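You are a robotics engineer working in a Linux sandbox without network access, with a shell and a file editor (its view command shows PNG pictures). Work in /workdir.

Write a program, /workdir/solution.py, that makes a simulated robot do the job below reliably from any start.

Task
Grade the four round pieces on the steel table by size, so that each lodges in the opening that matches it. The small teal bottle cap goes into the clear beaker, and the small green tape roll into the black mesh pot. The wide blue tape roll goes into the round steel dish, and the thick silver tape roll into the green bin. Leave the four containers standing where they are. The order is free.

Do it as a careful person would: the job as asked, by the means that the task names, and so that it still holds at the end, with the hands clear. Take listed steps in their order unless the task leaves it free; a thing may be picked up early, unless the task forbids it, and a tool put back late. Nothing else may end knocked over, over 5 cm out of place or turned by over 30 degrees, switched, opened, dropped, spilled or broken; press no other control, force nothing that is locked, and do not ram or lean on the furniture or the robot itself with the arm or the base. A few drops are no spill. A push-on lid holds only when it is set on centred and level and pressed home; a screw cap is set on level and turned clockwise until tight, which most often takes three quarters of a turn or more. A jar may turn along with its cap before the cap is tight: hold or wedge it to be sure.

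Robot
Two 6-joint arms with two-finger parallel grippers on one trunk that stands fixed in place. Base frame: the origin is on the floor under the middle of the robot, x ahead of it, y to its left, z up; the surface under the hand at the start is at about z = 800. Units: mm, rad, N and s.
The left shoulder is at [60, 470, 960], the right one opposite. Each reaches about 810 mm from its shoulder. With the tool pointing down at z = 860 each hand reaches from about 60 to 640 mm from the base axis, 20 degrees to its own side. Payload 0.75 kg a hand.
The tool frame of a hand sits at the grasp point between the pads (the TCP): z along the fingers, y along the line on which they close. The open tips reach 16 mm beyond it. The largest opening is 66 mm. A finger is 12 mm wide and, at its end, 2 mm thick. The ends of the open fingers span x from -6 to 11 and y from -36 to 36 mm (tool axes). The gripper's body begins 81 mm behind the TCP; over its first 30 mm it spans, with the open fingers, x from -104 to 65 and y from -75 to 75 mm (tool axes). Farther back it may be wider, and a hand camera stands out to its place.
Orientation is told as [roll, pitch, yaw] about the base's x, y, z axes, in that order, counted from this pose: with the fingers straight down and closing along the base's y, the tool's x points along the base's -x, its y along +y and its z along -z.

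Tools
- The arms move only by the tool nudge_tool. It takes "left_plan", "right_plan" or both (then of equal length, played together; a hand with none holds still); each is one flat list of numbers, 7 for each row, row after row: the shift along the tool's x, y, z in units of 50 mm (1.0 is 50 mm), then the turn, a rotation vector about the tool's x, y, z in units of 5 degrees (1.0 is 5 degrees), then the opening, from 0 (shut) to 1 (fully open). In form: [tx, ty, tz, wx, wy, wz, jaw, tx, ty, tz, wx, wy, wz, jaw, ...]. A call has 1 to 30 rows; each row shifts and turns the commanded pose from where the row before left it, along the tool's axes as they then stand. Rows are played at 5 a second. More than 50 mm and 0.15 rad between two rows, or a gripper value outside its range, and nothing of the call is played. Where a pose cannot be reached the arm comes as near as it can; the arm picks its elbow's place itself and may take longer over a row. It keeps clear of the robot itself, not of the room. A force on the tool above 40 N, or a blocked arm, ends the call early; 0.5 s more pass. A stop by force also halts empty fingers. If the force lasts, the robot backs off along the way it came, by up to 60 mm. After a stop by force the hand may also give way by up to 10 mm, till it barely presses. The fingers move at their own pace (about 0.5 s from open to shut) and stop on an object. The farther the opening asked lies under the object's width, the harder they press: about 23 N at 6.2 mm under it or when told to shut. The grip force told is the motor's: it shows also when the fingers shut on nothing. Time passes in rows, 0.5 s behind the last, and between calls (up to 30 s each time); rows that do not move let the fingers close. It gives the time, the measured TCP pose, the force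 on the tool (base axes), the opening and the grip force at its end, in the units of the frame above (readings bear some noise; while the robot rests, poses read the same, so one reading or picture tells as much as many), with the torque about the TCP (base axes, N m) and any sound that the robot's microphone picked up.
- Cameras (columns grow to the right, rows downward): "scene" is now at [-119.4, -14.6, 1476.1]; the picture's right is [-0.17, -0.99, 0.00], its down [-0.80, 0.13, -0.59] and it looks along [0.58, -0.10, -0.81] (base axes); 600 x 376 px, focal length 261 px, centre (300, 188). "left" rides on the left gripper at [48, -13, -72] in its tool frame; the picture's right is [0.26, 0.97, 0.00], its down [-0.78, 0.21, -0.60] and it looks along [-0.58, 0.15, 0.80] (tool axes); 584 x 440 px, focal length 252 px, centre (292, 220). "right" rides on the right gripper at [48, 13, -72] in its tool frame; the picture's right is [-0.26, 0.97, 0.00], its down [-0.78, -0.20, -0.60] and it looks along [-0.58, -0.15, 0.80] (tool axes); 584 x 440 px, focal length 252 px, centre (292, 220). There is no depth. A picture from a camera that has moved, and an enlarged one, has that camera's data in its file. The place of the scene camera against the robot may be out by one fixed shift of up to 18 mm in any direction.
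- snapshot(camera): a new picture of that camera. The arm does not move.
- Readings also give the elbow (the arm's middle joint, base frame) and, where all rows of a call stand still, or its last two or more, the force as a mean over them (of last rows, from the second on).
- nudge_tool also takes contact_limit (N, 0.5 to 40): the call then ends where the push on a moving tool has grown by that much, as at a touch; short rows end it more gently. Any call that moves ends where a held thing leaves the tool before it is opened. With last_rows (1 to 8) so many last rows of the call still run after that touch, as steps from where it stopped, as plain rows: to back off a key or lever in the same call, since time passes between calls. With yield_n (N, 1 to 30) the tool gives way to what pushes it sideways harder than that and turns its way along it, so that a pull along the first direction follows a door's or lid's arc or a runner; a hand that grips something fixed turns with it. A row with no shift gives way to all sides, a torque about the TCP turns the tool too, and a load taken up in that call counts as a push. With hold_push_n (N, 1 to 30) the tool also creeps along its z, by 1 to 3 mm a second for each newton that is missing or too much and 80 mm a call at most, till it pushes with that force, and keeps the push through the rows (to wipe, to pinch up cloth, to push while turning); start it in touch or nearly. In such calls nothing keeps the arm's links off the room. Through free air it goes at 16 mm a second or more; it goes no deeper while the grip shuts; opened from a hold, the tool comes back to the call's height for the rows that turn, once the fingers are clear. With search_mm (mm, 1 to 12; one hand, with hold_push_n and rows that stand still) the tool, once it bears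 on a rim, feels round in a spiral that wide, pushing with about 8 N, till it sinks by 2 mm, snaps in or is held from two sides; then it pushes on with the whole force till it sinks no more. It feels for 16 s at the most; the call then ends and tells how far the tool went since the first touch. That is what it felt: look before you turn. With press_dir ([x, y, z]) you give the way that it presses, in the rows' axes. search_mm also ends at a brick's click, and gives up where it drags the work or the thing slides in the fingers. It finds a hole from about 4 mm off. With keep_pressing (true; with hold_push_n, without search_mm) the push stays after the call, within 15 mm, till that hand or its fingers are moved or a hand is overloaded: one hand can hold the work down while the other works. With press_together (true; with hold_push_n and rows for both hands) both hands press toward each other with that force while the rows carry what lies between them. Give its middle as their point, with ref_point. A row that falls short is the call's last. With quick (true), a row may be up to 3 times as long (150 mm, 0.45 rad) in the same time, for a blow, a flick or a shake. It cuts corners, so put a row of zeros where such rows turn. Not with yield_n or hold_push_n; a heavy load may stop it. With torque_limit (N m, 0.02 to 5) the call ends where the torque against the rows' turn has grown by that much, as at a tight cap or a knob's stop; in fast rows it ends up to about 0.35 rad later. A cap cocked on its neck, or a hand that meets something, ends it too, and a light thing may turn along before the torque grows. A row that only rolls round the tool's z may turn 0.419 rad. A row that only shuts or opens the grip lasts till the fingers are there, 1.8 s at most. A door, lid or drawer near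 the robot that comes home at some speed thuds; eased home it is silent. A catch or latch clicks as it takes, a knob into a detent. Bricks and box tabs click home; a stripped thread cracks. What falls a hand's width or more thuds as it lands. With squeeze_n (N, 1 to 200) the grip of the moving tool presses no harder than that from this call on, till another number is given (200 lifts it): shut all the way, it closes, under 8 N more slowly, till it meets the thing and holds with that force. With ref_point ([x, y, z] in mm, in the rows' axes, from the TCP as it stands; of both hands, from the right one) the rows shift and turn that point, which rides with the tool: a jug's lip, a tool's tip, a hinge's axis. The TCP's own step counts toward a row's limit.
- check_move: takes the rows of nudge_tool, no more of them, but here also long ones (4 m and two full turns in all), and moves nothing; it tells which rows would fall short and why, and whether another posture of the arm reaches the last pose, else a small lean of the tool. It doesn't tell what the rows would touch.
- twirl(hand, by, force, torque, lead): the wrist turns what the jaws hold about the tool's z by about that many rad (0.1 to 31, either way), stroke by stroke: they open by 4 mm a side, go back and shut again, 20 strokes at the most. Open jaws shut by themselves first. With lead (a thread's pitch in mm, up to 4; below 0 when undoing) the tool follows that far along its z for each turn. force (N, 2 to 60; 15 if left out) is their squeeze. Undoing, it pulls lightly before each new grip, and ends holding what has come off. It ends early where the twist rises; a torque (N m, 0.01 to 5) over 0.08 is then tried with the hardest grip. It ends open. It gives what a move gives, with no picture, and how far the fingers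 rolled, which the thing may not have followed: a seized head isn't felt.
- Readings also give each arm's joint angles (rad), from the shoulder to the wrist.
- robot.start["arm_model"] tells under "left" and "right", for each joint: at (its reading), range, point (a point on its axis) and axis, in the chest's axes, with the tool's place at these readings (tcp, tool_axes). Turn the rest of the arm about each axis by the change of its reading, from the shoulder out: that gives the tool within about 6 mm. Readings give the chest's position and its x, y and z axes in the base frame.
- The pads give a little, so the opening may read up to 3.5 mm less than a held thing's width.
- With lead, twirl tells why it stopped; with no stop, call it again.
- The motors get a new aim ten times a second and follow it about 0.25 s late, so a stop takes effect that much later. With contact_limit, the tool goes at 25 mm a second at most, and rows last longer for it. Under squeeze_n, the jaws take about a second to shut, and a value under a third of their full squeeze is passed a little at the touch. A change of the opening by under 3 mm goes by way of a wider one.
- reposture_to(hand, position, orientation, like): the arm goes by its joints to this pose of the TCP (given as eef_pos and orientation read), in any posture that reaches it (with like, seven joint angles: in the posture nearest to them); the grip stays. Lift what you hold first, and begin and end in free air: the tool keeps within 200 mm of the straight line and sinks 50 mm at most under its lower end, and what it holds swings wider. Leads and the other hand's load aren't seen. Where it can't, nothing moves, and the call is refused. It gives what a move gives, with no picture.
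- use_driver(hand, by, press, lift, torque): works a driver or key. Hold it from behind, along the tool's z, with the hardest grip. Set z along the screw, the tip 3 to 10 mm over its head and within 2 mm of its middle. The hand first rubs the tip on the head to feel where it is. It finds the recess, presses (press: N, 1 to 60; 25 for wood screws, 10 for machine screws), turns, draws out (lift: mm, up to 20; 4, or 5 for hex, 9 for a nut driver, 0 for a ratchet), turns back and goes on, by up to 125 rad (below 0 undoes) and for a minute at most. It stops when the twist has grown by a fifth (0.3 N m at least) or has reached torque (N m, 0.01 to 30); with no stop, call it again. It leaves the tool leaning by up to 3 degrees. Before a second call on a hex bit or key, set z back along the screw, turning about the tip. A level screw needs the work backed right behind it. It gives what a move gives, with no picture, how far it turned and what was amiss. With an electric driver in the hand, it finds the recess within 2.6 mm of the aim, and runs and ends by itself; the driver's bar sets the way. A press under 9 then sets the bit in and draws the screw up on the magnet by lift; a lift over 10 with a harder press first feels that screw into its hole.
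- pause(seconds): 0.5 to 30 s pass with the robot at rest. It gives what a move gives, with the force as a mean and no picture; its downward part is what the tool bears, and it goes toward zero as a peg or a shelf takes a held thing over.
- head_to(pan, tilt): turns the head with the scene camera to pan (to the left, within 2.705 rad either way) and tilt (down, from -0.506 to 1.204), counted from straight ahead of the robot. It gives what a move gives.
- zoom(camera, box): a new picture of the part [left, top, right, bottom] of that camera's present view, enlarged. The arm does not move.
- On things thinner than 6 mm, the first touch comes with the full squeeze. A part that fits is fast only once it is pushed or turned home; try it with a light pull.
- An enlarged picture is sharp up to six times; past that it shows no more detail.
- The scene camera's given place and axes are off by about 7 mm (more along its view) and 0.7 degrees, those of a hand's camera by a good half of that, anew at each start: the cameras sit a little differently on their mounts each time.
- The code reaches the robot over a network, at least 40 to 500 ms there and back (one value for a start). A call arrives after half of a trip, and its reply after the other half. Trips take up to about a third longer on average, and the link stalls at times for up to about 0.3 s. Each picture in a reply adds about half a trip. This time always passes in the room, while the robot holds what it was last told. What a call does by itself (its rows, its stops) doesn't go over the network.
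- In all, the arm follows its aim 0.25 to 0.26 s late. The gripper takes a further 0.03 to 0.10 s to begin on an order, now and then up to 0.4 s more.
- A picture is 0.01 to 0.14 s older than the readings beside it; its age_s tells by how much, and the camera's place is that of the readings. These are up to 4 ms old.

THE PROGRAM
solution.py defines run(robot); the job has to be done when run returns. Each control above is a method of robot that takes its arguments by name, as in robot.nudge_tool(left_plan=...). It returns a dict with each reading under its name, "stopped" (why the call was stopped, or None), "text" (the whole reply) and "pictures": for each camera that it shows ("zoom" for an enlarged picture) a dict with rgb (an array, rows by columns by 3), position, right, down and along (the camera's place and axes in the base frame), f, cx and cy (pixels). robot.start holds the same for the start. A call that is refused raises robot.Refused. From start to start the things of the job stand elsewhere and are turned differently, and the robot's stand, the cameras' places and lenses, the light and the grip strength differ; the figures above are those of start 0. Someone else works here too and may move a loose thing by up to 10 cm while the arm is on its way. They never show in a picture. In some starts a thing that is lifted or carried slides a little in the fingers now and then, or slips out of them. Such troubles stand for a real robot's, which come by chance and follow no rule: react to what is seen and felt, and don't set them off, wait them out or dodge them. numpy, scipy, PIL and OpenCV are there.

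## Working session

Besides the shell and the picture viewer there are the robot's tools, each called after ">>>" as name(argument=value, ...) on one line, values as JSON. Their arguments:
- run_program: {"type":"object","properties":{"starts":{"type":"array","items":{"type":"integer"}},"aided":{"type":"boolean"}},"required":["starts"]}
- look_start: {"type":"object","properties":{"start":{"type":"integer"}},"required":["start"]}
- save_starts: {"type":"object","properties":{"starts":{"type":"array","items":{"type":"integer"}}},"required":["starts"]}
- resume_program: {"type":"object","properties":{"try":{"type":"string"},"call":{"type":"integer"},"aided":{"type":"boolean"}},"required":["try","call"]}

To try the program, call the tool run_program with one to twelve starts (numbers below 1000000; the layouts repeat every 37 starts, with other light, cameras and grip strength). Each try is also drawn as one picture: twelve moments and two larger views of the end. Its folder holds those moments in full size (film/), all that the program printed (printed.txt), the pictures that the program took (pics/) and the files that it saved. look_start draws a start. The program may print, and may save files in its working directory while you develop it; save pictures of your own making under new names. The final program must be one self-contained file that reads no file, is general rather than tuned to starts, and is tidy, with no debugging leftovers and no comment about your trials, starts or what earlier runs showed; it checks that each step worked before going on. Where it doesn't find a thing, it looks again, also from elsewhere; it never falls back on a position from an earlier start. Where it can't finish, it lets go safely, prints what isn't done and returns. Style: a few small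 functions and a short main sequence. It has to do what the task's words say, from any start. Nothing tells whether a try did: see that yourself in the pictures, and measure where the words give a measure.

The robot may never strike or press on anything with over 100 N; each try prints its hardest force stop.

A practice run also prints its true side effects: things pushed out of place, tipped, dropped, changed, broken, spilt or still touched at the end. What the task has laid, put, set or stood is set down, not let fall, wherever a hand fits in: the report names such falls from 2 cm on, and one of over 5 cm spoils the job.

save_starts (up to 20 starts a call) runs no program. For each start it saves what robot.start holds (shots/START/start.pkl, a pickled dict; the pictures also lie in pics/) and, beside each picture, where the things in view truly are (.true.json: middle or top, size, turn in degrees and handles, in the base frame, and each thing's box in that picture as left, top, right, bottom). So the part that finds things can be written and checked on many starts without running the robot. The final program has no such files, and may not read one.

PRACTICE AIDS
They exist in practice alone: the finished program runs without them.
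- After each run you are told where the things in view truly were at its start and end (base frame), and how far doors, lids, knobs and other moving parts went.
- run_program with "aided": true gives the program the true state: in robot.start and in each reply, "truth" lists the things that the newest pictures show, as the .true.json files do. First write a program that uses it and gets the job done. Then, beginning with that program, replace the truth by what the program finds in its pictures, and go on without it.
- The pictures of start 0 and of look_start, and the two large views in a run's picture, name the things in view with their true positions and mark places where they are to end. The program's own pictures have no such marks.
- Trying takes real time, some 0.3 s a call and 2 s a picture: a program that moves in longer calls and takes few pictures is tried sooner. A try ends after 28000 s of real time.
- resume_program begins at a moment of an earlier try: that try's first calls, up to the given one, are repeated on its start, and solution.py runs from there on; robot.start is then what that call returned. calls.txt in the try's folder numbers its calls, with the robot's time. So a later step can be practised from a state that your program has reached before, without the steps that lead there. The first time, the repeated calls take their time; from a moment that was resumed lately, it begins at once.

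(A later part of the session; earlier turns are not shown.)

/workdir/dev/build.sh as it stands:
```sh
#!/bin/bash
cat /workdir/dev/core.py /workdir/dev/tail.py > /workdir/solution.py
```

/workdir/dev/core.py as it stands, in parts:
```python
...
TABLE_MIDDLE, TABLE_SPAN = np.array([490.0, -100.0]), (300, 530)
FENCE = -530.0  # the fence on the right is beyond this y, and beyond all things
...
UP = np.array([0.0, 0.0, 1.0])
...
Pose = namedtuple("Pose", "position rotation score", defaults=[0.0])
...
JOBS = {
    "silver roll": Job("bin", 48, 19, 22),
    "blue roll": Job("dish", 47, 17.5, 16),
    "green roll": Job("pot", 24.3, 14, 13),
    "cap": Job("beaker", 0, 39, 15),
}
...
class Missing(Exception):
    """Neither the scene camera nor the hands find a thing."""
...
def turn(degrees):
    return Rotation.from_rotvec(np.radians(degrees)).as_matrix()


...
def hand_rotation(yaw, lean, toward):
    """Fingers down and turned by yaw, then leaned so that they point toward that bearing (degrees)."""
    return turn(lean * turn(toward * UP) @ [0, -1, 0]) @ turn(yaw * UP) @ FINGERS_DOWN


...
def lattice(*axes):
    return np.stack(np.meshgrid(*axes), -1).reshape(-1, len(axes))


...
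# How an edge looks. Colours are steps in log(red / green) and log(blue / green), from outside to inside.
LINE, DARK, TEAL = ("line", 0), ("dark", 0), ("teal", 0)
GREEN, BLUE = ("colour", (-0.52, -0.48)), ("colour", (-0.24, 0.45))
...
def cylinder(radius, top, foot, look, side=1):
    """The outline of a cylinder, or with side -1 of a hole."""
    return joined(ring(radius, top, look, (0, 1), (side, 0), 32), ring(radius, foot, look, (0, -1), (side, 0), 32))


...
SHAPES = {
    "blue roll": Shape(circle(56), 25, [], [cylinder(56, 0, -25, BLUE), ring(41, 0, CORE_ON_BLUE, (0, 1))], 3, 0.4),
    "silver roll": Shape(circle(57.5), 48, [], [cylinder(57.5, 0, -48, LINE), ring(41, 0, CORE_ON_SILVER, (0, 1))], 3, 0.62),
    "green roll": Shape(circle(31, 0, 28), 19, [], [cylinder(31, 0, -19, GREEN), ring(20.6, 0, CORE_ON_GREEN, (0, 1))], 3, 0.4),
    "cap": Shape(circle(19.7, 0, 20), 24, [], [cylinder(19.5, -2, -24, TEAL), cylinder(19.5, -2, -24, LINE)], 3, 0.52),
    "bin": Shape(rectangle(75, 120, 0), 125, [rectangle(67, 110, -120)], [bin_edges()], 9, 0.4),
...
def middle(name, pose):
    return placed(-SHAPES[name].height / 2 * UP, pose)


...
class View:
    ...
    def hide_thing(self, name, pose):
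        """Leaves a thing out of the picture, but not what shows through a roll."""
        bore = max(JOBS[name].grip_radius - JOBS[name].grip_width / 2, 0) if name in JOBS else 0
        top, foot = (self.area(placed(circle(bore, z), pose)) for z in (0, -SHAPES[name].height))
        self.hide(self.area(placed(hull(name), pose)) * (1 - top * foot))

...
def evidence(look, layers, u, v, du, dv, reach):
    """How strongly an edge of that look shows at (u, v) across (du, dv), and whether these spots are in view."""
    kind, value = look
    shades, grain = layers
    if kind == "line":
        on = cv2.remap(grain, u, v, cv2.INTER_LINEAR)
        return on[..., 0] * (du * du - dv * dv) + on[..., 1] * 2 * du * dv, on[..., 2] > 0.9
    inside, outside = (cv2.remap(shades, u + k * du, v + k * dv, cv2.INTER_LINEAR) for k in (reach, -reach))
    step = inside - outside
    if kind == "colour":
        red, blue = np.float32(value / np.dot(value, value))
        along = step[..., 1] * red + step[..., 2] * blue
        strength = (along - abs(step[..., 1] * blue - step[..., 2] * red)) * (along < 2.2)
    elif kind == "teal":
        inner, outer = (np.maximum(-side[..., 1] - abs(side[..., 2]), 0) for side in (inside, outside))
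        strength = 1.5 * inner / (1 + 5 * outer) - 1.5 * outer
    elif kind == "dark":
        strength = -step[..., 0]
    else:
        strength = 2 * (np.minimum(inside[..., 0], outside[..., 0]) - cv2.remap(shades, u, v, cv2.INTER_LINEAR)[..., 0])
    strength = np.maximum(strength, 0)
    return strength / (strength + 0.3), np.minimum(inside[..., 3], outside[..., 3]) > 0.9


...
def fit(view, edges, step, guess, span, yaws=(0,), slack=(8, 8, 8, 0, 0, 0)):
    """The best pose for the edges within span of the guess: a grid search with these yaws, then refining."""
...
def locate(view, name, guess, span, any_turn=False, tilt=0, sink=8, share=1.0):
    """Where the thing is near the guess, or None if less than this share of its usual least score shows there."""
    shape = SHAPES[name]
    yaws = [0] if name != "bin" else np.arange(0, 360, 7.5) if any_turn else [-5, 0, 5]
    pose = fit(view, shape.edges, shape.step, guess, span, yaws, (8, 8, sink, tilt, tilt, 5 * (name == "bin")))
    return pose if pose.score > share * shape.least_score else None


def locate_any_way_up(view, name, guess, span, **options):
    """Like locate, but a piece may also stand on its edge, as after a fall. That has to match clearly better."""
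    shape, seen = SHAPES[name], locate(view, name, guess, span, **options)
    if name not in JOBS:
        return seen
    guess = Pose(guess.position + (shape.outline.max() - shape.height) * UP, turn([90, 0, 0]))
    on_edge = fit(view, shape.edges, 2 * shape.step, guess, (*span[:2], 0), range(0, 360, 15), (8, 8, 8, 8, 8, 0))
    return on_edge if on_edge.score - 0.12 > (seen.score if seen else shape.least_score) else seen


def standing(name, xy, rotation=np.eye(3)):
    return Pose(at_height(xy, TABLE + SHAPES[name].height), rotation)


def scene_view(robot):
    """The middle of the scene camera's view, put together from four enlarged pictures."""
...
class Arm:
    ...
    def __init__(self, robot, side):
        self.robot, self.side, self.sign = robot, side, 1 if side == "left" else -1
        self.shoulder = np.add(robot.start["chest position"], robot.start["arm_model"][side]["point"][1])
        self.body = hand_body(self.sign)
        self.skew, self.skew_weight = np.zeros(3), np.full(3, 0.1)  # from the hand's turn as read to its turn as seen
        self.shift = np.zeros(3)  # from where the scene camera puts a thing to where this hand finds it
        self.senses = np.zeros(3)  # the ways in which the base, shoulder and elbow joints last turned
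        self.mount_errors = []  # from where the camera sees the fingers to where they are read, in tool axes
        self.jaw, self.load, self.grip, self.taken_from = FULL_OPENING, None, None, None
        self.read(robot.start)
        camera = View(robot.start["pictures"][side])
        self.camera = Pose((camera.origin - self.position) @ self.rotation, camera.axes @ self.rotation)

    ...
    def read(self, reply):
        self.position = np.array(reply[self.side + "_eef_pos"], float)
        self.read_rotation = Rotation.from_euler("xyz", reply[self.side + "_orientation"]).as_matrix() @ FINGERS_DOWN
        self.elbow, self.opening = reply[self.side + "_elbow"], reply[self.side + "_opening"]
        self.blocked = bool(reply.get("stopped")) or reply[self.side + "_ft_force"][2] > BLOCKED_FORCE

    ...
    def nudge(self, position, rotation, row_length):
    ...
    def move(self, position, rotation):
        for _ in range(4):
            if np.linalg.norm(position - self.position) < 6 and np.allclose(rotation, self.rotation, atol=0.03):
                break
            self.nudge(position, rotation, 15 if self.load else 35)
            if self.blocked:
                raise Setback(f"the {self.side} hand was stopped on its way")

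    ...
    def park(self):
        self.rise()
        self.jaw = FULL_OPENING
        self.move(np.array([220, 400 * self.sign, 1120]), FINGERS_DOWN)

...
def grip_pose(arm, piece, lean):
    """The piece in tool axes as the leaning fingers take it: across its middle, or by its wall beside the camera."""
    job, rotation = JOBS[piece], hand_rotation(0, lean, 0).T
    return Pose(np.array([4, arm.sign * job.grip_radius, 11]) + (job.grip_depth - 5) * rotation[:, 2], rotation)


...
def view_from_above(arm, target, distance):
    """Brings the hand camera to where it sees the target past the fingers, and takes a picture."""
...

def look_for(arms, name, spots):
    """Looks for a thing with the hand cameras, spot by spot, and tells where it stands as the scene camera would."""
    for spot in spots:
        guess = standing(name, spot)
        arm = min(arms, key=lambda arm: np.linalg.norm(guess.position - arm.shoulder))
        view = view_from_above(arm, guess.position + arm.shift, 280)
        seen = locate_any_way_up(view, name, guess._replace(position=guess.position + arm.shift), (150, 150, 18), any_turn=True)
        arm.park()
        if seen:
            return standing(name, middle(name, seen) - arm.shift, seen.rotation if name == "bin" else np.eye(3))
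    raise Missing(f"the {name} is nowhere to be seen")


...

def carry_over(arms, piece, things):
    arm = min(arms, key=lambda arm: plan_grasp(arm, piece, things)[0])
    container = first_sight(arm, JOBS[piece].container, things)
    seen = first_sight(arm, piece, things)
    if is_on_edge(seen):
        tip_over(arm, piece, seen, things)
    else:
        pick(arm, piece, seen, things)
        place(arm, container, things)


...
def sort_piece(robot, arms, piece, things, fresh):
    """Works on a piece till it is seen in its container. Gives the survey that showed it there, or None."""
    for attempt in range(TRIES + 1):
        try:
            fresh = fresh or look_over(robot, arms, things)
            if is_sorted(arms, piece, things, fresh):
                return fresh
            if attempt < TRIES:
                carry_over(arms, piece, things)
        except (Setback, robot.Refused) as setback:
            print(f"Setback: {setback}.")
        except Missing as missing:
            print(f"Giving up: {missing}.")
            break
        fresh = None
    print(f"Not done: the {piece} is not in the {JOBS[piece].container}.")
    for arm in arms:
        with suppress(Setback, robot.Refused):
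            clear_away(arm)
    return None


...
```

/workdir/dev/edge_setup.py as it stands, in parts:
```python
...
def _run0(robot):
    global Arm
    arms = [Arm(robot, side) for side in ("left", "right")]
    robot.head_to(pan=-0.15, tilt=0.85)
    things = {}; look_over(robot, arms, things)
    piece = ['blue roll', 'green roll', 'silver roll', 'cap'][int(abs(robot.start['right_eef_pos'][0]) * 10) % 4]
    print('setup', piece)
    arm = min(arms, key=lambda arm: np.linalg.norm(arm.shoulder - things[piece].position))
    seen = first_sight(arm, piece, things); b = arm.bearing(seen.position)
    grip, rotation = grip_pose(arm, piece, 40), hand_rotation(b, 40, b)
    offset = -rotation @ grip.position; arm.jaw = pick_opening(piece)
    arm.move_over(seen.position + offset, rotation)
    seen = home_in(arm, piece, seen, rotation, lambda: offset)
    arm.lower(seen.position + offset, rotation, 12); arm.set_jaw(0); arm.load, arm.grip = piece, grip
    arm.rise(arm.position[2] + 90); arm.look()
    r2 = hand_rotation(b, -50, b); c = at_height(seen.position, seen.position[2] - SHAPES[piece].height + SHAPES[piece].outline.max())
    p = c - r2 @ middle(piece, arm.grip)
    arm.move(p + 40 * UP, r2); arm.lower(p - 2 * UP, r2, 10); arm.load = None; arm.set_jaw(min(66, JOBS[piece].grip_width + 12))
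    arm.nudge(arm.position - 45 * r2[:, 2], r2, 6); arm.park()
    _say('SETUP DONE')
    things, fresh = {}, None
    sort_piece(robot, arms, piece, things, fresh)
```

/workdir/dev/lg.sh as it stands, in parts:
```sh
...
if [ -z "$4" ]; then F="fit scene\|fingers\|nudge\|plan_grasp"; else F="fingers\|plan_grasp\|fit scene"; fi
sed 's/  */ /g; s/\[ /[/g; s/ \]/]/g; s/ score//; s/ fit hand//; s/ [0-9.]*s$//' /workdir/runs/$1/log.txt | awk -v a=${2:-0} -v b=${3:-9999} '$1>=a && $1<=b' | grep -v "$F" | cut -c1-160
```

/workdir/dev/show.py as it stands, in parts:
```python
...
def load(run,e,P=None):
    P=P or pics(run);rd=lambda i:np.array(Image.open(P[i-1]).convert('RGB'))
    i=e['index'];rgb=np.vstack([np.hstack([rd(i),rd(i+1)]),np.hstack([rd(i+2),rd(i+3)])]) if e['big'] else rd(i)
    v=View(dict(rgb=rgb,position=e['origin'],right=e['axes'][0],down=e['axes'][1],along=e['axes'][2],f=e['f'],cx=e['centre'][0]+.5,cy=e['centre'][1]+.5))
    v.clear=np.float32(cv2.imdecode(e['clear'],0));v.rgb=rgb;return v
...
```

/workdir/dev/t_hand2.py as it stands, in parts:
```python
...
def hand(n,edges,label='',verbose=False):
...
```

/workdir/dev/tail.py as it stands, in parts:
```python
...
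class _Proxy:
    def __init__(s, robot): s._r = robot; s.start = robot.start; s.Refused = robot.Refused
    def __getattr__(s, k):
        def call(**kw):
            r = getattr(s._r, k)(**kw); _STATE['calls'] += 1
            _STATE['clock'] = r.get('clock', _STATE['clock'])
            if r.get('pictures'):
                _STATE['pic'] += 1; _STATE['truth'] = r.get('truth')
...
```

View /tmp/a.png

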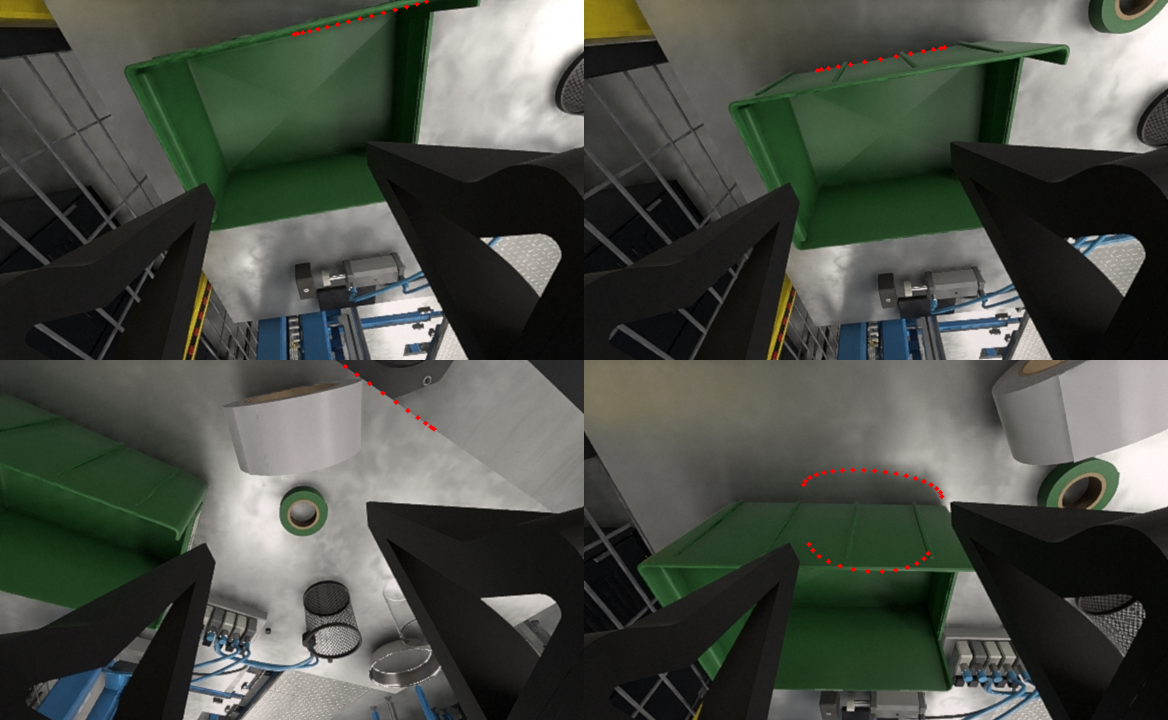

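```bash
cd /workdir/dev; python3 - <<'EOF'
s=open('core.py').read()
def rep(a,b):
    global s
    assert s.count(a)==1,a
    s=s.replace(a,b)
old=s[s.index('def locate_any_way_up('):s.index('def standing(name')]
rep(old,'''def locate_on_edge(view, piece, guess, span):
    """Where a piece stands on its edge, as it may after a fall, or None. Chance matches are likelier, so it scores less."""
    shape = SHAPES[piece]
    guess = Pose(guess.position + (shape.outline.max() - shape.height) * UP, turn([90, 0, 0]))
    pose = fit(view, shape.edges, 2 * shape.step, guess, (*span, 0), range(0, 360, 15), (8, 8, 8, 8, 8, 0))
    return pose._replace(score=pose.score - 0.12) if pose.score - 0.12 > shape.least_score else None


def locate_any_way_up(view, name, guess, span, **options):
    poses = locate(view, name, guess, span, **options), name in JOBS and locate_on_edge(view, name, guess, (54, 54))
    return max(filter(None, poses), key=lambda pose: pose.score, default=None)


''')
old=s[s.index('def look_for('):s.index('def carry_over(')]
rep(old,'''def places_to_look(robot, name, things):
    """A piece's container, the last known place, where a piece seems to stand on its edge, then the whole table."""
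    if name in JOBS:
        yield things[JOBS[name].container].position
    if name in things:
        yield things[name].position
    if name in JOBS:
        view = scene_view(robot)
        for other in things.keys() - {name}:
            view.hide_thing(other, things[other])
        on_edge = locate_on_edge(view, name, standing(name, TABLE_MIDDLE), TABLE_SPAN)
        if on_edge and on_edge.position[1] > FENCE:
            yield on_edge.position
    yield from lattice([360, 580], [-450, -200, 50, 280])


def look_for(robot, arms, name, things):
    """Looks for a thing with the hand cameras, place by place, and tells where it stands as the scene camera would."""
    for place in places_to_look(robot, name, things):
        arm = min(arms, key=lambda arm: np.linalg.norm((place[:2] - arm.shoulder[:2])))
        guess = Pose(standing(name, place).position + arm.shift, np.eye(3))
        seen = locate_any_way_up(view_from_above(arm, guess.position, 280), name, guess, (150, 150, 18), any_turn=True)
        arm.park()
        if seen:
            return standing(name, middle(name, seen) - arm.shift, seen.rotation if name == "bin" else np.eye(3))
    raise Missing(f"the {name} is nowhere to be seen")


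def is_sorted(robot, arms, piece, things, fresh):
    """Whether the piece lies in its container. What the last survey missed of the two is looked for by hand."""
    container = JOBS[piece].container
    for name in (container, piece):
        if name not in fresh:
            things[name] = look_for(robot, arms, name, things)
    offset = (things[piece].position - things[container].position) @ things[container].rotation
    return (abs(offset[:2]) < SHAPES[container].outline[:, :2].max(0) - 12).all()


''')
s=s.replace("for place in places_to_look","for spot in places_to_look").replace("np.linalg.norm((place[:2] - arm.shoulder[:2]))","np.linalg.norm(spot[:2] - arm.shoulder[:2])").replace("standing(name, place).position","standing(name, spot).position")
rep("if is_sorted(arms, piece, things, fresh):","if is_sorted(robot, arms, piece, things, fresh):")
rep('''            if np.linalg.norm(position - self.position) < 6 and np.allclose(rotation, self.rotation, atol=0.03):
                break
            self.nudge(position, rotation, 15 if self.load else 35)
            if self.blocked:
''','''            distance = np.linalg.norm(position - self.position)
            if distance < 6 and np.allclose(rotation, self.rotation, atol=0.03):
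                break
            self.nudge(position, rotation, 15 if self.load else 35)
            if self.blocked or np.linalg.norm(position - self.position) > 25 + distance / 2:
''')
open('core.py','w').write(s)
e=open('edge_setup.py').read()
e=e.replace("piece = ['blue roll', 'green roll', 'silver roll', 'cap'][int(abs(robot.start['right_eef_pos'][0]) * 10) % 4]","piece = ['blue roll', 'green roll', 'silver roll', 'green roll'][int(abs(robot.start['right_eef_pos'][0]) * 10) % 4]")
e=e.replace("grip_pose(arm, piece, 40), hand_rotation(b, 40, b)","grip_pose(arm, piece, 55), hand_rotation(b, 55, b)").replace("hand_rotation(b, -50, b)","hand_rotation(b, -35, b)")
open('edge_setup.py','w').write(e)
EOF
cat core.py tail.py edge_setup.py > ../solution.py; python3 - <<'EOF'
import glob,re,numpy as np
# how far does one nudge of a move fall short at most?  (from logs: consecutive nudges of the same hand)
print(max(len(l) for l in open('core.py')))
EOF
```

```text
136
```

>>> run_program(starts=[8,13,16,6,14,15], aided=true)

```text
start 8: the program ran to its end; ended at 36 s after 23 calls; force stops 0; side effects: none; picture: runs/014_start8/film.png
truly, at the start (base frame, mm): lid middle [350.0, 30.0, 812.0], turned -90.0 degrees; lab beaker middle [467.0, 51.0, 847.0], turned -93.0 degrees; insulating tape middle [345.0, -131.0, 809.0], turned -145.0 degrees; pen pot middle [544.0, -57.0, 849.0], turned 102.0 degrees; masking tape middle [326.0, 196.0, 812.0], turned -137.0 degrees; steel parts dish middle [620.0, 176.0, 821.0], turned 73.0 degrees; duct tape middle [329.0, -248.0, 824.0], turned -1.0 degrees; green parts bin middle [509.0, -405.0, 862.0], turned -179.0 degrees
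truly, at the end (base frame, mm): lid middle [350.0, 30.0, 812.0], turned -90.0 degrees; lab beaker middle [467.0, 51.0, 847.0], turned -93.0 degrees; insulating tape middle [353.0, -94.0, 809.0], turned -140.0 degrees; pen pot middle [544.0, -57.0, 849.0], turned 102.0 degrees; masking tape middle [326.0, 196.0, 812.0], turned -137.0 degrees; steel parts dish middle [620.0, 176.0, 821.0], turned 73.0 degrees; duct tape middle [328.0, -178.0, 833.0], turned 13.0 degrees; green parts bin middle [509.0, -405.0, 862.0], turned -179.0 degrees
setup silver roll
 491, in rise
    self.move(at_height(self.position, height), self.rotation)
    ~~~~~~~~~^^^^^^^^^^^^^^^^^^^^^^^^^^^^^^^^^^^^^^^^^^^^^^^^^
  File "solution.py", line 463, in move
    self.nudge(position, rotation, 15 if self.load else 35)
    ~~~~~~~~~~^^^^^^^^^^^^^^^^^^^^^^^^^^^^^^^^^^^^^^^^^^^^^
  File "solution.py", line 455, in nudge
    self.send([self.take_up(wrist_way), *rows])
    ~~~~~~~~~^^^^^^^^^^^^^^^^^^^^^^^^^^^^^^^^^^
  File "solution.py", line 429, in send
    raise Setback(f"the {lost} slipped out of the fingers")
<run_path>.Setback: the silver roll slipped out of the fingers

clock 36 real 68 calls 23

start 13: the program ran to its end; ended at 69 s after 43 calls; force stops 0; side effects: none; picture: runs/014_start13/film.png
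truly, at the start (base frame, mm): lid middle [300.0, 3.0, 812.0], turned -90.0 degrees; lab beaker middle [521.0, -44.0, 847.0], turned 6.0 degrees; insulating tape middle [246.0, -108.0, 809.0], turned 83.0 degrees; pen pot middle [392.0, -91.0, 849.0], turned -170.0 degrees; masking tape middle [308.0, 188.0, 812.0], turned -102.0 degrees; steel parts dish middle [603.0, 155.0, 821.0], turned 43.0 degrees; duct tape middle [299.0, -365.0, 824.0], turned -82.0 degrees; green parts bin middle [529.0, -338.0, 862.0], turned -34.0 degrees
truly, at the end (base frame, mm): lid middle [300.0, 3.0, 812.0], turned -90.0 degrees; lab beaker middle [521.0, -44.0, 847.0], turned 6.0 degrees; insulating tape middle [246.0, -108.0, 809.0], turned 83.0 degrees; pen pot middle [392.0, -91.0, 849.0], turned -170.0 degrees; masking tape middle [308.0, 188.0, 812.0], turned -102.0 degrees; steel parts dish middle [603.0, 155.0, 821.0], turned 43.0 degrees; duct tape middle [290.0, -358.0, 858.0], turned -58.0 degrees; green parts bin middle [529.0, -338.0, 862.0], turned -34.0 degrees
setup silver roll
clock 69 real 129 calls 43

start 16: the program ran to its end; ended at 74 s after 41 calls; force stops 1, the hardest at 40 N; side effects: none; picture: runs/014_start16/film.png
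truly, at the start (base frame, mm): lid middle [400.0, 14.0, 812.0], turned -90.0 degrees; lab beaker middle [527.0, 109.0, 847.0], turned 83.0 degrees; insulating tape middle [413.0, -81.0, 809.0], turned -151.0 degrees; pen pot middle [639.0, -45.0, 849.0], turned 164.0 degrees; masking tape middle [441.0, 233.0, 812.0], turned -8.0 degrees; steel parts dish middle [710.0, 126.0, 821.0], turned -43.0 degrees; duct tape middle [383.0, -316.0, 824.0], turned -112.0 degrees; green parts bin middle [594.0, -425.0, 862.0], turned -176.0 degrees
truly, at the end (base frame, mm): lid middle [400.0, 14.0, 812.0], turned -90.0 degrees; lab beaker middle [540.0, 98.0, 847.0], turned 81.0 degrees; insulating tape middle [413.0, -81.0, 809.0], turned -151.0 degrees; pen pot middle [639.0, -45.0, 849.0], turned 164.0 degrees; masking tape middle [437.0, 244.0, 854.0], turned 38.0 degrees; steel parts dish middle [710.0, 126.0, 821.0], turned -43.0 degrees; duct tape middle [383.0, -316.0, 824.0], turned -112.0 degrees; green parts bin middle [594.0, -425.0, 862.0], turned -176.0 degrees
setup blue roll
)
         ~~~~~^^^^^^^^^^^^^^^
  File "solution.py", line 976, in _run0
    arm.nudge(arm.position - 45 * r2[:, 2], r2, 6); arm.park()
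                                                    ~~~~~~~~^^
  File "solution.py", line 499, in park
    self.rise()
    ~~~~~~~~~^^
  File "solution.py", line 491, in rise
    self.move(at_height(self.position, height), self.rotation)
    ~~~~~~~~~^^^^^^^^^^^^^^^^^^^^^^^^^^^^^^^^^^^^^^^^^^^^^^^^^
  File "solution.py", line 465, in move
    raise Setback(f"the {self.side} hand was stopped on its way")
<run_path>.Setback: the left hand was stopped on its way

clock 74 real 115 calls 41

start 6: the program ran to its end; ended at 132 s after 85 calls; force stops 0; side effects: none; picture: runs/014_start6/film.png
truly, at the start (base frame, mm): lid middle [350.0, -87.0, 812.0], turned -90.0 degrees; lab beaker middle [597.0, -63.0, 847.0], turned -2.0 degrees; insulating tape middle [350.0, -165.0, 809.0], turned 107.0 degrees; pen pot middle [524.0, -280.0, 849.0], turned 102.0 degrees; masking tape middle [323.0, 48.0, 812.0], turned -173.0 degrees; steel parts dish middle [542.0, 115.0, 821.0], turned -174.0 degrees; duct tape middle [339.0, -333.0, 824.0], turned 51.0 degrees; green parts bin middle [573.0, -498.0, 862.0], turned 99.0 degrees
truly, at the end (base frame, mm): lid middle [350.0, -87.0, 812.0], turned -90.0 degrees; lab beaker middle [597.0, -63.0, 847.0], turned -2.0 degrees; insulating tape middle [524.0, -271.0, 813.0], turned 16.0 degrees; pen pot middle [521.0, -274.0, 849.0], turned 104.0 degrees; masking tape middle [323.0, 48.0, 812.0], turned -173.0 degrees; steel parts dish middle [542.0, 115.0, 821.0], turned -174.0 degrees; duct tape middle [339.0, -333.0, 824.0], turned 51.0 degrees; green parts bin middle [573.0, -498.0, 862.0], turned 99.0 degrees
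setup green roll
clock 130 real 237 calls 85

start 14: the program ran to its end; ended at 79 s after 41 calls; force stops 0; side effects: none; picture: runs/014_start14/film.png
truly, at the start (base frame, mm): lid middle [350.0, -42.0, 812.0], turned -90.0 degrees; lab beaker middle [583.0, -33.0, 847.0], turned 150.0 degrees; insulating tape middle [343.0, -120.0, 809.0], turned 135.0 degrees; pen pot middle [454.0, -163.0, 849.0], turned -18.0 degrees; masking tape middle [341.0, 120.0, 812.0], turned -47.0 degrees; steel parts dish middle [543.0, 154.0, 821.0], turned -176.0 degrees; duct tape middle [344.0, -448.0, 824.0], turned 44.0 degrees; green parts bin middle [534.0, -345.0, 862.0], turned 1.0 degrees
truly, at the end (base frame, mm): lid middle [350.0, -42.0, 812.0], turned -90.0 degrees; lab beaker middle [583.0, -33.0, 847.0], turned 150.0 degrees; insulating tape middle [322.0, -112.0, 831.0], turned 139.0 degrees; pen pot middle [454.0, -163.0, 849.0], turned -18.0 degrees; masking tape middle [341.0, 120.0, 812.0], turned -47.0 degrees; steel parts dish middle [543.0, 154.0, 821.0], turned -176.0 degrees; duct tape middle [344.0, -448.0, 824.0], turned 44.0 degrees; green parts bin middle [534.0, -345.0, 862.0], turned 1.0 degrees
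setup green roll

         ~~~~~^^^^^^^^^^^^^^^
  File "solution.py", line 976, in _run0
    arm.nudge(arm.position - 45 * r2[:, 2], r2, 6); arm.park()
                                                    ~~~~~~~~^^
  File "solution.py", line 499, in park
    self.rise()
    ~~~~~~~~~^^
  File "solution.py", line 491, in rise
    self.move(at_height(self.position, height), self.rotation)
    ~~~~~~~~~^^^^^^^^^^^^^^^^^^^^^^^^^^^^^^^^^^^^^^^^^^^^^^^^^
  File "solution.py", line 465, in move
    raise Setback(f"the {self.side} hand was stopped on its way")
<run_path>.Setback: the right hand was stopped on its way

clock 79 real 124 calls 41

start 15: the program ran to its end; ended at 34 s after 23 calls; force stops 0; side effects: none; picture: runs/014_start15/film.png
truly, at the start (base frame, mm): lid middle [300.0, 50.0, 812.0], turned -90.0 degrees; lab beaker middle [397.0, 74.0, 847.0], turned -162.0 degrees; insulating tape middle [277.0, -116.0, 809.0], turned 174.0 degrees; pen pot middle [507.0, -49.0, 849.0], turned -131.0 degrees; masking tape middle [277.0, 231.0, 812.0], turned -151.0 degrees; steel parts dish middle [578.0, 162.0, 821.0], turned 84.0 degrees; duct tape middle [296.0, -286.0, 824.0], turned -10.0 degrees; green parts bin middle [508.0, -323.0, 862.0], turned 82.0 degrees
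truly, at the end (base frame, mm): lid middle [300.0, 50.0, 812.0], turned -90.0 degrees; lab beaker middle [397.0, 74.0, 847.0], turned -162.0 degrees; insulating tape middle [268.0, -109.0, 809.0], turned 165.0 degrees; pen pot middle [507.0, -49.0, 849.0], turned -131.0 degrees; masking tape middle [277.0, 231.0, 812.0], turned -151.0 degrees; steel parts dish middle [578.0, 162.0, 821.0], turned 84.0 degrees; duct tape middle [296.0, -286.0, 824.0], turned -10.0 degrees; green parts bin middle [508.0, -323.0, 862.0], turned 82.0 degrees
setup green roll
e 491, in rise
    self.move(at_height(self.position, height), self.rotation)
    ~~~~~~~~~^^^^^^^^^^^^^^^^^^^^^^^^^^^^^^^^^^^^^^^^^^^^^^^^^
  File "solution.py", line 463, in move
    self.nudge(position, rotation, 15 if self.load else 35)
    ~~~~~~~~~~^^^^^^^^^^^^^^^^^^^^^^^^^^^^^^^^^^^^^^^^^^^^^
  File "solution.py", line 455, in nudge
    self.send([self.take_up(wrist_way), *rows])
    ~~~~~~~~~^^^^^^^^^^^^^^^^^^^^^^^^^^^^^^^^^^
  File "solution.py", line 429, in send
    raise Setback(f"the {lost} slipped out of the fingers")
<run_path>.Setback: the green roll slipped out of the fingers

clock 34 real 64 calls 23
```

```bash
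cd /workdir; for s in 13 6; do echo == $s; sed -n '/SETUP DONE/,$p' runs/014_start$s/log.txt | sed 's/  */ /g; s/\[ /[/g; s/ \]/]/g; s/ score//; s/ [0-9.]*s$//' | grep -v "nudge\|fingers\|plan\|shift\|first_sight" | head -16 | cut -c1-140; done; grep -n "def locate_on_edge\|def places_to_look\|def tip_over" dev/core.py
```

```text
== 13
 55.6 #35 SETUP DONE
 55.6 #35 survey
 55.6 #39 fit scene pic10 blue roll 0.71 [316. 193.5 820.4] moved vs true [8. 5.5 -4.6]
 55.6 #39 fit scene pic10 silver roll 0.31 [580. 148.1 843.2] moved vs true [290. 506.1 -86.8]
 55.6 #39 fit scene pic10 green roll 0.66 [250.8 -99.9 813.4] moved vs true [4.8 8.1 -5.6]
 55.6 #39 fit scene pic10 cap 0.88 [305.9 9.7 818.7] moved vs true [5.9 6.7 -5.3]
 55.6 #39 fit scene pic10 bin 0.68 [533.7 -333.8 918.4] moved vs true [4.7 4.2 -6.6]
 55.6 #39 fit scene pic10 dish 1.03 [603.3 155. 846.3] moved vs true [0.3 -0. 4.3]
 55.6 #39 fit scene pic10 pot 0.71 [393.9 -84.8 894.9] moved vs true [1.9 6.2 -3.1]
 55.6 #39 fit scene pic10 beaker 0.78 [526.6 -40. 891.1] moved vs true [5.6 4. -3.9]
 55.6 #39 look_for silver roll
 65.2 #42 fit hand pic14 silver roll 0.23 [592.3 -194. 845.4] moved [64.9 150. -3.4] vs true [302.3 164. -84.6]
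 65.2 #42 fit hand pic14 silver roll 0.76 [512.5 -304. 870.8] moved [-15. 40. 12.5] vs true [222.5 54. -59.2]
== 6
 65.5 #40 SETUP DONE
 65.5 #40 survey
 65.5 #44 fit scene pic10 blue roll 0.72 [318.6 33.5 821.1] moved vs true [-4.4 -14.5 -3.9]
 65.5 #44 fit scene pic10 silver roll 0.93 [337.1 -347.3 844.4] moved vs true [-1.9 -14.3 -3.6]
 65.5 #44 fit scene pic10 green roll 0.69 [350.3 -179.2 815.5] moved vs true [-2.7 -14.2 -3.5]
 65.5 #44 fit scene pic10 cap 0.91 [346.8 -101.3 819.2] moved vs true [-3.2 -14.3 -4.8]
 65.5 #44 fit scene pic10 bin 0.60 [569.4 -510.7 925.6] moved vs true [-3.6 -12.7 0.6]
 65.5 #44 fit scene pic10 dish 1.00 [534. 99.3 841.1] moved vs true [-8. -15.7 -0.9]
 65.5 #44 fit scene pic10 pot 0.67 [515.9 -291.6 899.9] moved vs true [-8.1 -11.6 1.9]
 65.5 #44 fit scene pic10 beaker 0.86 [591.6 -76.4 892.5] moved vs true [-5.4 -13.4 -2.5]
 75.8 #46 fit hand pic14 pot 0.76 [521.5 -277.3 896.6] moved [4.7 -5.6 -2.2] vs true [-2.5 2.7 -1.4]
 78.8 #48 fit hand pic15 green roll 0.66 [345.4 -165.7 815.5] moved [-3.8 0.5 -2.] vs true [-7.6 -0.7 -3.5]
 78.8 #48 fit hand pic15 green roll 0.47 [349.5 -161. 807.5] moved [0.3 5.1 -22.] vs true [-3.5 4. -11.5]
 78.8 #48 pick green roll
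 81.8 #49 home_in green roll
 86.4 #53 fit hand pic16 green roll 0.62 [349.2 -168.6 819.2] moved [3.8 -2.9 3.7] vs true [-3.8 -3.6 0.2]
337:def locate_on_edge(view, piece, guess, span):
705:def tip_over(arm, piece, seen, things):
797:def places_to_look(robot, name, things):
```

```bash
cd /workdir/dev; python3 - <<'EOF'
s=open('core.py').read()
def rep(a,b):
    global s
    assert s.count(a)==1,a
    s=s.replace(a,b)
rep('LINE, DARK, TEAL = ("line", 0), ("dark", 0), ("teal", 0)','LINE, GREY, DARK, TEAL = ("line", 0), ("grey", 0), ("dark", 0), ("teal", 0)')
rep('cylinder(57.5, 0, -48, LINE)','cylinder(57.5, 0, -48, GREY)')
rep('''    if kind == "line":
        on = cv2.remap(grain, u, v, cv2.INTER_LINEAR)
        return on[..., 0] * (du * du - dv * dv) + on[..., 1] * 2 * du * dv, on[..., 2] > 0.9
''','''    if kind in ("line", "grey"):
        on = cv2.remap(grain, u, v, cv2.INTER_LINEAR)
        strength = on[..., 0] * (du * du - dv * dv) + on[..., 1] * 2 * du * dv
        if kind == "grey":
            strength *= np.clip(2 + 5 * cv2.remap(shades, u + reach * du, v + reach * dv, cv2.INTER_LINEAR)[..., 1], 0, 1)
        return strength, on[..., 2] > 0.9
''')
open('core.py','w').write(s)
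EOF
cat > t_grey.py <<'EOF'
import pickle,glob,sys
from show import *
rows={}
for run in sorted(glob.glob('/workdir/runs/01[1-4]_*'))[int(sys.argv[1])::2]:
    L=[e for e in pickle.load(open(run+'/log.pkl','rb')) if e['name']=='silver roll']
    T=lambda e:[t for t in e['truth'] if t['name']=='duct tape']
    seen=set()
    for e in L:
        edge=e['guess'][1][2,2]<.5 and e['span'][0]>40
        t=T(e);inbin=bool(t) and 826<t[0]['centre'][2]<830
        key=('scene' if e['big'] else 'held' if e['span'][0]==9 else 'look' if e['span'][0]>50 else 'hand')+(' edge' if edge else '')+(' inbin' if inbin else '')
        if key in seen and not edge: continue
        seen.add(key)
        v=load(run,e);r=Pose(*e['result'])
        f=fit(v,SHAPES['silver roll'].edges,3*(1+edge),r,(6,6,0),slack=e['slack'])
        rows.setdefault(key,[]).append('%.2f>%.2f'%(r.score,f.score))
for k,v in rows.items(): print(k,' '.join(v[:12]))
EOF
python3 t_grey.py 0 > /tmp/g0 & python3 t_grey.py 1 >/tmp/g1; wait; sort /tmp/g0 /tmp/g1; ./build.sh; grep -h "SETUP DONE" ../runs/013_start8/log.txt ../runs/013_start4/log.txt ../runs/014_start13/log.txt; tail -3 ../runs/014_start14/calls.txt; grep nudge ../runs/014_start14/log.txt | tail -6 | sed 's/  */ /g' | cut -c1-120
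```

```text
hand 0.76>0.76 0.79>0.79 0.91>0.91 0.76>0.76 0.75>0.75 0.79>0.79 0.84>0.84 0.80>0.80 0.82>0.82 0.83>0.83
hand 0.81>0.81 0.84>0.84 0.89>0.89 0.83>0.83 0.70>0.70 0.78>0.78 0.87>0.87 0.91>0.91 0.76>0.76 0.77>0.77
hand edge 0.23>0.23
hand edge 0.58>0.56 0.37>0.24 0.45>0.29 0.66>0.72 0.39>0.28 0.42>0.24
held 0.62>0.60 0.72>0.72 0.63>0.63 0.74>0.71 0.60>0.60 0.69>0.68 0.72>0.71 0.68>0.68 0.38>0.26
held 0.62>0.62 0.60>0.61 0.70>0.69 0.71>0.71 0.57>0.57 0.65>0.65 0.66>0.66 0.68>0.67 0.63>0.63
held inbin 0.60>0.59
look 0.17>0.07
look 0.23>0.10
look edge 0.22>0.23 0.76>0.46
look edge 0.83>0.61 0.94>0.94 0.49>0.44 0.55>0.46 0.47>0.41 0.47>0.04 0.92>0.92 0.99>0.99 0.90>0.90 0.90>0.90 0.58>0.56
look inbin 0.81>0.75 0.78>0.76 0.85>0.79 0.85>0.81 0.84>0.80 0.78>0.75
look inbin 0.85>0.84 0.78>0.74 0.83>0.83 0.93>0.93 0.84>0.79 0.81>0.75 0.81>0.77
scene 0.88>0.88 0.85>0.85 0.81>0.85 0.89>0.91 0.88>0.89 0.89>0.90 0.85>0.86 0.87>0.88 0.89>0.89 0.86>0.87 0.81>0.84 0.90>0.90
scene 0.90>0.91 0.92>0.93 0.88>0.90 0.84>0.84 0.87>0.88 0.91>0.92 0.83>0.86 0.89>0.90 0.87>0.91 0.83>0.84 0.86>0.87 0.87>0.88
scene inbin 0.41>0.41 0.34>0.35 0.46>0.45 0.69>0.67 0.46>0.47 0.43>0.44 0.34>0.35 0.78>0.70
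scene inbin 0.51>0.52 0.39>0.40 0.76>0.69 0.43>0.45 0.41>0.38 0.45>0.47 0.45>0.45 0.42>0.41
 62.7 #43 SETUP DONE
 54.4 #38 SETUP DONE
 55.6 #35 SETUP DONE
39 75.2 s nudge_tool
40 77.9 s nudge_tool
41 79.3 s nudge_tool
 71.7 #37 nudge r 4 [328.1 -91.6 845.7] [ 0.1 35.4 50.6] F [-15.6 -21. 2.4] open 13.4 grip 21.4 
 73.4 #38 nudge r 4 [329.6 -91.6 833.7] [-0.2 34.4 50.4] F [-0.3 -0.9 3.1] open 13.4 grip 20.6 
 75.2 #39 nudge r 3 [328.9 -92.3 830.6] [-0.3 34.5 50.4] F [ 8.2 11.9 1.5] open 26.4 grip 0.1 
 77.9 #40 nudge r 9 [344.9 -70.1 867.9] [ 0.1 32.9 50.9] F [-17.7 -24. -2.8] open 26.4 grip 0.0 
 79.3 #41 nudge r 5 [341.1 -75.4 858.8] [-0.1 35.3 50.8] F [18.5 25.1 -4.4] open 26.4 grip 0.1 
 arm.nudge(arm.position - 45 * r2[:, 2], r2, 6); arm.park()
```

>>> resume_program(try="014_start13", call=35, aided=true)

```text
start 13: the program ran to its end; ended at 56 s after 0 calls; force stops 0; side effects: none; picture: runs/015_start13/film.png
truly, at the start (base frame, mm): lid middle [300.0, 3.0, 812.0], turned -90.0 degrees; lab beaker middle [521.0, -44.0, 847.0], turned 6.0 degrees; insulating tape middle [246.0, -108.0, 809.0], turned 83.0 degrees; pen pot middle [392.0, -91.0, 849.0], turned -170.0 degrees; masking tape middle [308.0, 188.0, 812.0], turned -102.0 degrees; steel parts dish middle [603.0, 155.0, 821.0], turned 43.0 degrees; duct tape middle [299.0, -365.0, 824.0], turned -82.0 degrees; green parts bin middle [529.0, -338.0, 862.0], turned -34.0 degrees
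truly, at the end (base frame, mm): lid middle [300.0, 3.0, 812.0], turned -90.0 degrees; lab beaker middle [521.0, -44.0, 847.0], turned 6.0 degrees; insulating tape middle [246.0, -108.0, 809.0], turned 83.0 degrees; pen pot middle [392.0, -91.0, 849.0], turned -170.0 degrees; masking tape middle [308.0, 188.0, 812.0], turned -102.0 degrees; steel parts dish middle [603.0, 155.0, 821.0], turned 43.0 degrees; duct tape middle [290.0, -358.0, 858.0], turned -58.0 degrees; green parts bin middle [529.0, -338.0, 862.0], turned -34.0 degrees
Traceback (most recent call last):
  File "solution.py", line 951, in run
    try: _run0(_Proxy(robot))
         ~~~~~^^^^^^^^^^^^^^^
  File "solution.py", line 887, in run
    arms = [Arm(robot, side) for side in ("left", "right")]
            ~~~^^^^^^^^^^^^^
  File "solution.py", line 397, in __init__
    camera = View(robot.start["pictures"][side])
                  ~~~~~~~~~~~~~~~~~~~~~~~^^^^^^
KeyError: 'left'

clock 0 real 0 calls 0
```

>>> resume_program(try="013_start8", call=43, aided=true)

```text
start 8: the program ran to its end; ended at 63 s after 0 calls; force stops 0; side effects: none; picture: runs/016_start8/film.png
truly, at the start (base frame, mm): lid middle [350.0, 30.0, 812.0], turned -90.0 degrees; lab beaker middle [467.0, 51.0, 847.0], turned -93.0 degrees; insulating tape middle [345.0, -131.0, 809.0], turned -145.0 degrees; pen pot middle [544.0, -57.0, 849.0], turned 102.0 degrees; masking tape middle [326.0, 196.0, 812.0], turned -137.0 degrees; steel parts dish middle [620.0, 176.0, 821.0], turned 73.0 degrees; duct tape middle [329.0, -248.0, 824.0], turned -1.0 degrees; green parts bin middle [509.0, -405.0, 862.0], turned -179.0 degrees
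truly, at the end (base frame, mm): lid middle [350.0, 30.0, 812.0], turned -90.0 degrees; lab beaker middle [467.0, 51.0, 847.0], turned -93.0 degrees; insulating tape middle [417.0, -171.0, 809.0], turned -140.0 degrees; pen pot middle [544.0, -57.0, 849.0], turned 102.0 degrees; masking tape middle [326.0, 196.0, 812.0], turned -137.0 degrees; steel parts dish middle [620.0, 176.0, 821.0], turned 73.0 degrees; duct tape middle [329.0, -229.0, 858.0], turned -55.0 degrees; green parts bin middle [509.0, -405.0, 862.0], turned -179.0 degrees
Traceback (most recent call last):
  File "solution.py", line 951, in run
    try: _run0(_Proxy(robot))
         ~~~~~^^^^^^^^^^^^^^^
  File "solution.py", line 887, in run
    arms = [Arm(robot, side) for side in ("left", "right")]
            ~~~^^^^^^^^^^^^^
  File "solution.py", line 397, in __init__
    camera = View(robot.start["pictures"][side])
                  ~~~~~~~~~~~~~~~~~~~~~~~^^^^^^
KeyError: 'left'

clock 0 real 0 calls 0
```

```bash
cd /workdir/dev; python3 - <<'EOF'
import pickle
st=pickle.load(open('/workdir/shots/0/start.pkl','rb'))
model={h:{'point':[list(map(float,p)) for p in st['arm_model'][h]['point']]} for h in ('left','right')}
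t=open('tail.py').read()
t=t.replace("    def __init__(s, robot): s._r = robot; s.start = robot.start; s.Refused = robot.Refused\n",
'''    def __init__(s, robot):
        s._r = robot; s.start = dict(robot.start); s.Refused = robot.Refused
        if 'left' not in (s.start.get('pictures') or {}):
            s.start['pictures'] = {c: s.snapshot(camera=c)['pictures'][c] for c in ('scene', 'left', 'right')}
            s.start.setdefault('arm_model', %r); s.start.setdefault('chest position', [0, 0, 960])
''' % model)
open('tail.py','w').write(t)
EOF
./build.sh
```

```text
(no output)
```

>>> resume_program(try="014_start13", call=35, aided=true)

```text
start 13: the program ran to its end; ended at 337 s after 185 calls; force stops 0; side effects: none; picture: runs/017_start13/film.png
truly, at the start (base frame, mm): lid middle [300.0, 3.0, 812.0], turned -90.0 degrees; lab beaker middle [521.0, -44.0, 847.0], turned 6.0 degrees; insulating tape middle [246.0, -108.0, 809.0], turned 83.0 degrees; pen pot middle [392.0, -91.0, 849.0], turned -170.0 degrees; masking tape middle [308.0, 188.0, 812.0], turned -102.0 degrees; steel parts dish middle [603.0, 155.0, 821.0], turned 43.0 degrees; duct tape middle [299.0, -365.0, 824.0], turned -82.0 degrees; green parts bin middle [529.0, -338.0, 862.0], turned -34.0 degrees
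truly, at the end (base frame, mm): lid middle [550.0, 9.0, 816.0], turned -70.0 degrees; lab beaker middle [541.0, 17.0, 847.0], turned 5.0 degrees; insulating tape middle [396.0, -89.0, 813.0], turned 22.0 degrees; pen pot middle [393.0, -91.0, 849.0], turned -172.0 degrees; masking tape middle [601.0, 157.0, 826.0], turned -121.0 degrees; steel parts dish middle [602.0, 155.0, 821.0], turned 43.0 degrees; duct tape middle [290.0, -358.0, 858.0], turned -58.0 degrees; green parts bin middle [529.0, -338.0, 862.0], turned -34.0 degrees
Giving up: the silver roll is nowhere to be seen.
Not done: the silver roll is not in the bin.
Setback: the beaker is not where it was seen.
clock 336 real 623 calls 185
```

>>> resume_program(try="013_start8", call=43, aided=true)

```text
start 8: the program ran to its end; ended at 626 s after 341 calls; force stops 0; side effects: duct tape on the floor; picture: runs/018_start8/film.png
truly, at the start (base frame, mm): lid middle [350.0, 30.0, 812.0], turned -90.0 degrees; lab beaker middle [467.0, 51.0, 847.0], turned -93.0 degrees; insulating tape middle [345.0, -131.0, 809.0], turned -145.0 degrees; pen pot middle [544.0, -57.0, 849.0], turned 102.0 degrees; masking tape middle [326.0, 196.0, 812.0], turned -137.0 degrees; steel parts dish middle [620.0, 176.0, 821.0], turned 73.0 degrees; duct tape middle [329.0, -248.0, 824.0], turned -1.0 degrees; green parts bin middle [509.0, -405.0, 862.0], turned -179.0 degrees
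truly, at the end (base frame, mm): lid middle [471.0, 43.0, 816.0], turned -67.0 degrees; lab beaker middle [466.0, 50.0, 847.0], turned -93.0 degrees; insulating tape middle [548.0, -54.0, 813.0], turned 148.0 degrees; pen pot middle [545.0, -55.0, 849.0], turned 101.0 degrees; masking tape middle [619.0, 177.0, 826.0], turned 161.0 degrees; steel parts dish middle [619.0, 176.0, 821.0], turned 73.0 degrees; green parts bin middle [509.0, -405.0, 862.0], turned -179.0 degrees
Setback: the silver roll is not where it was seen.
Setback: the left hand cannot get a view of the place.
Setback: the left hand cannot get a view of the place.
Setback: the left hand cannot get a view of the place.
Not done: the silver roll is not in the bin.
Setback: the blue roll slipped out of the fingers.
clock 625 real 1024 calls 341
```

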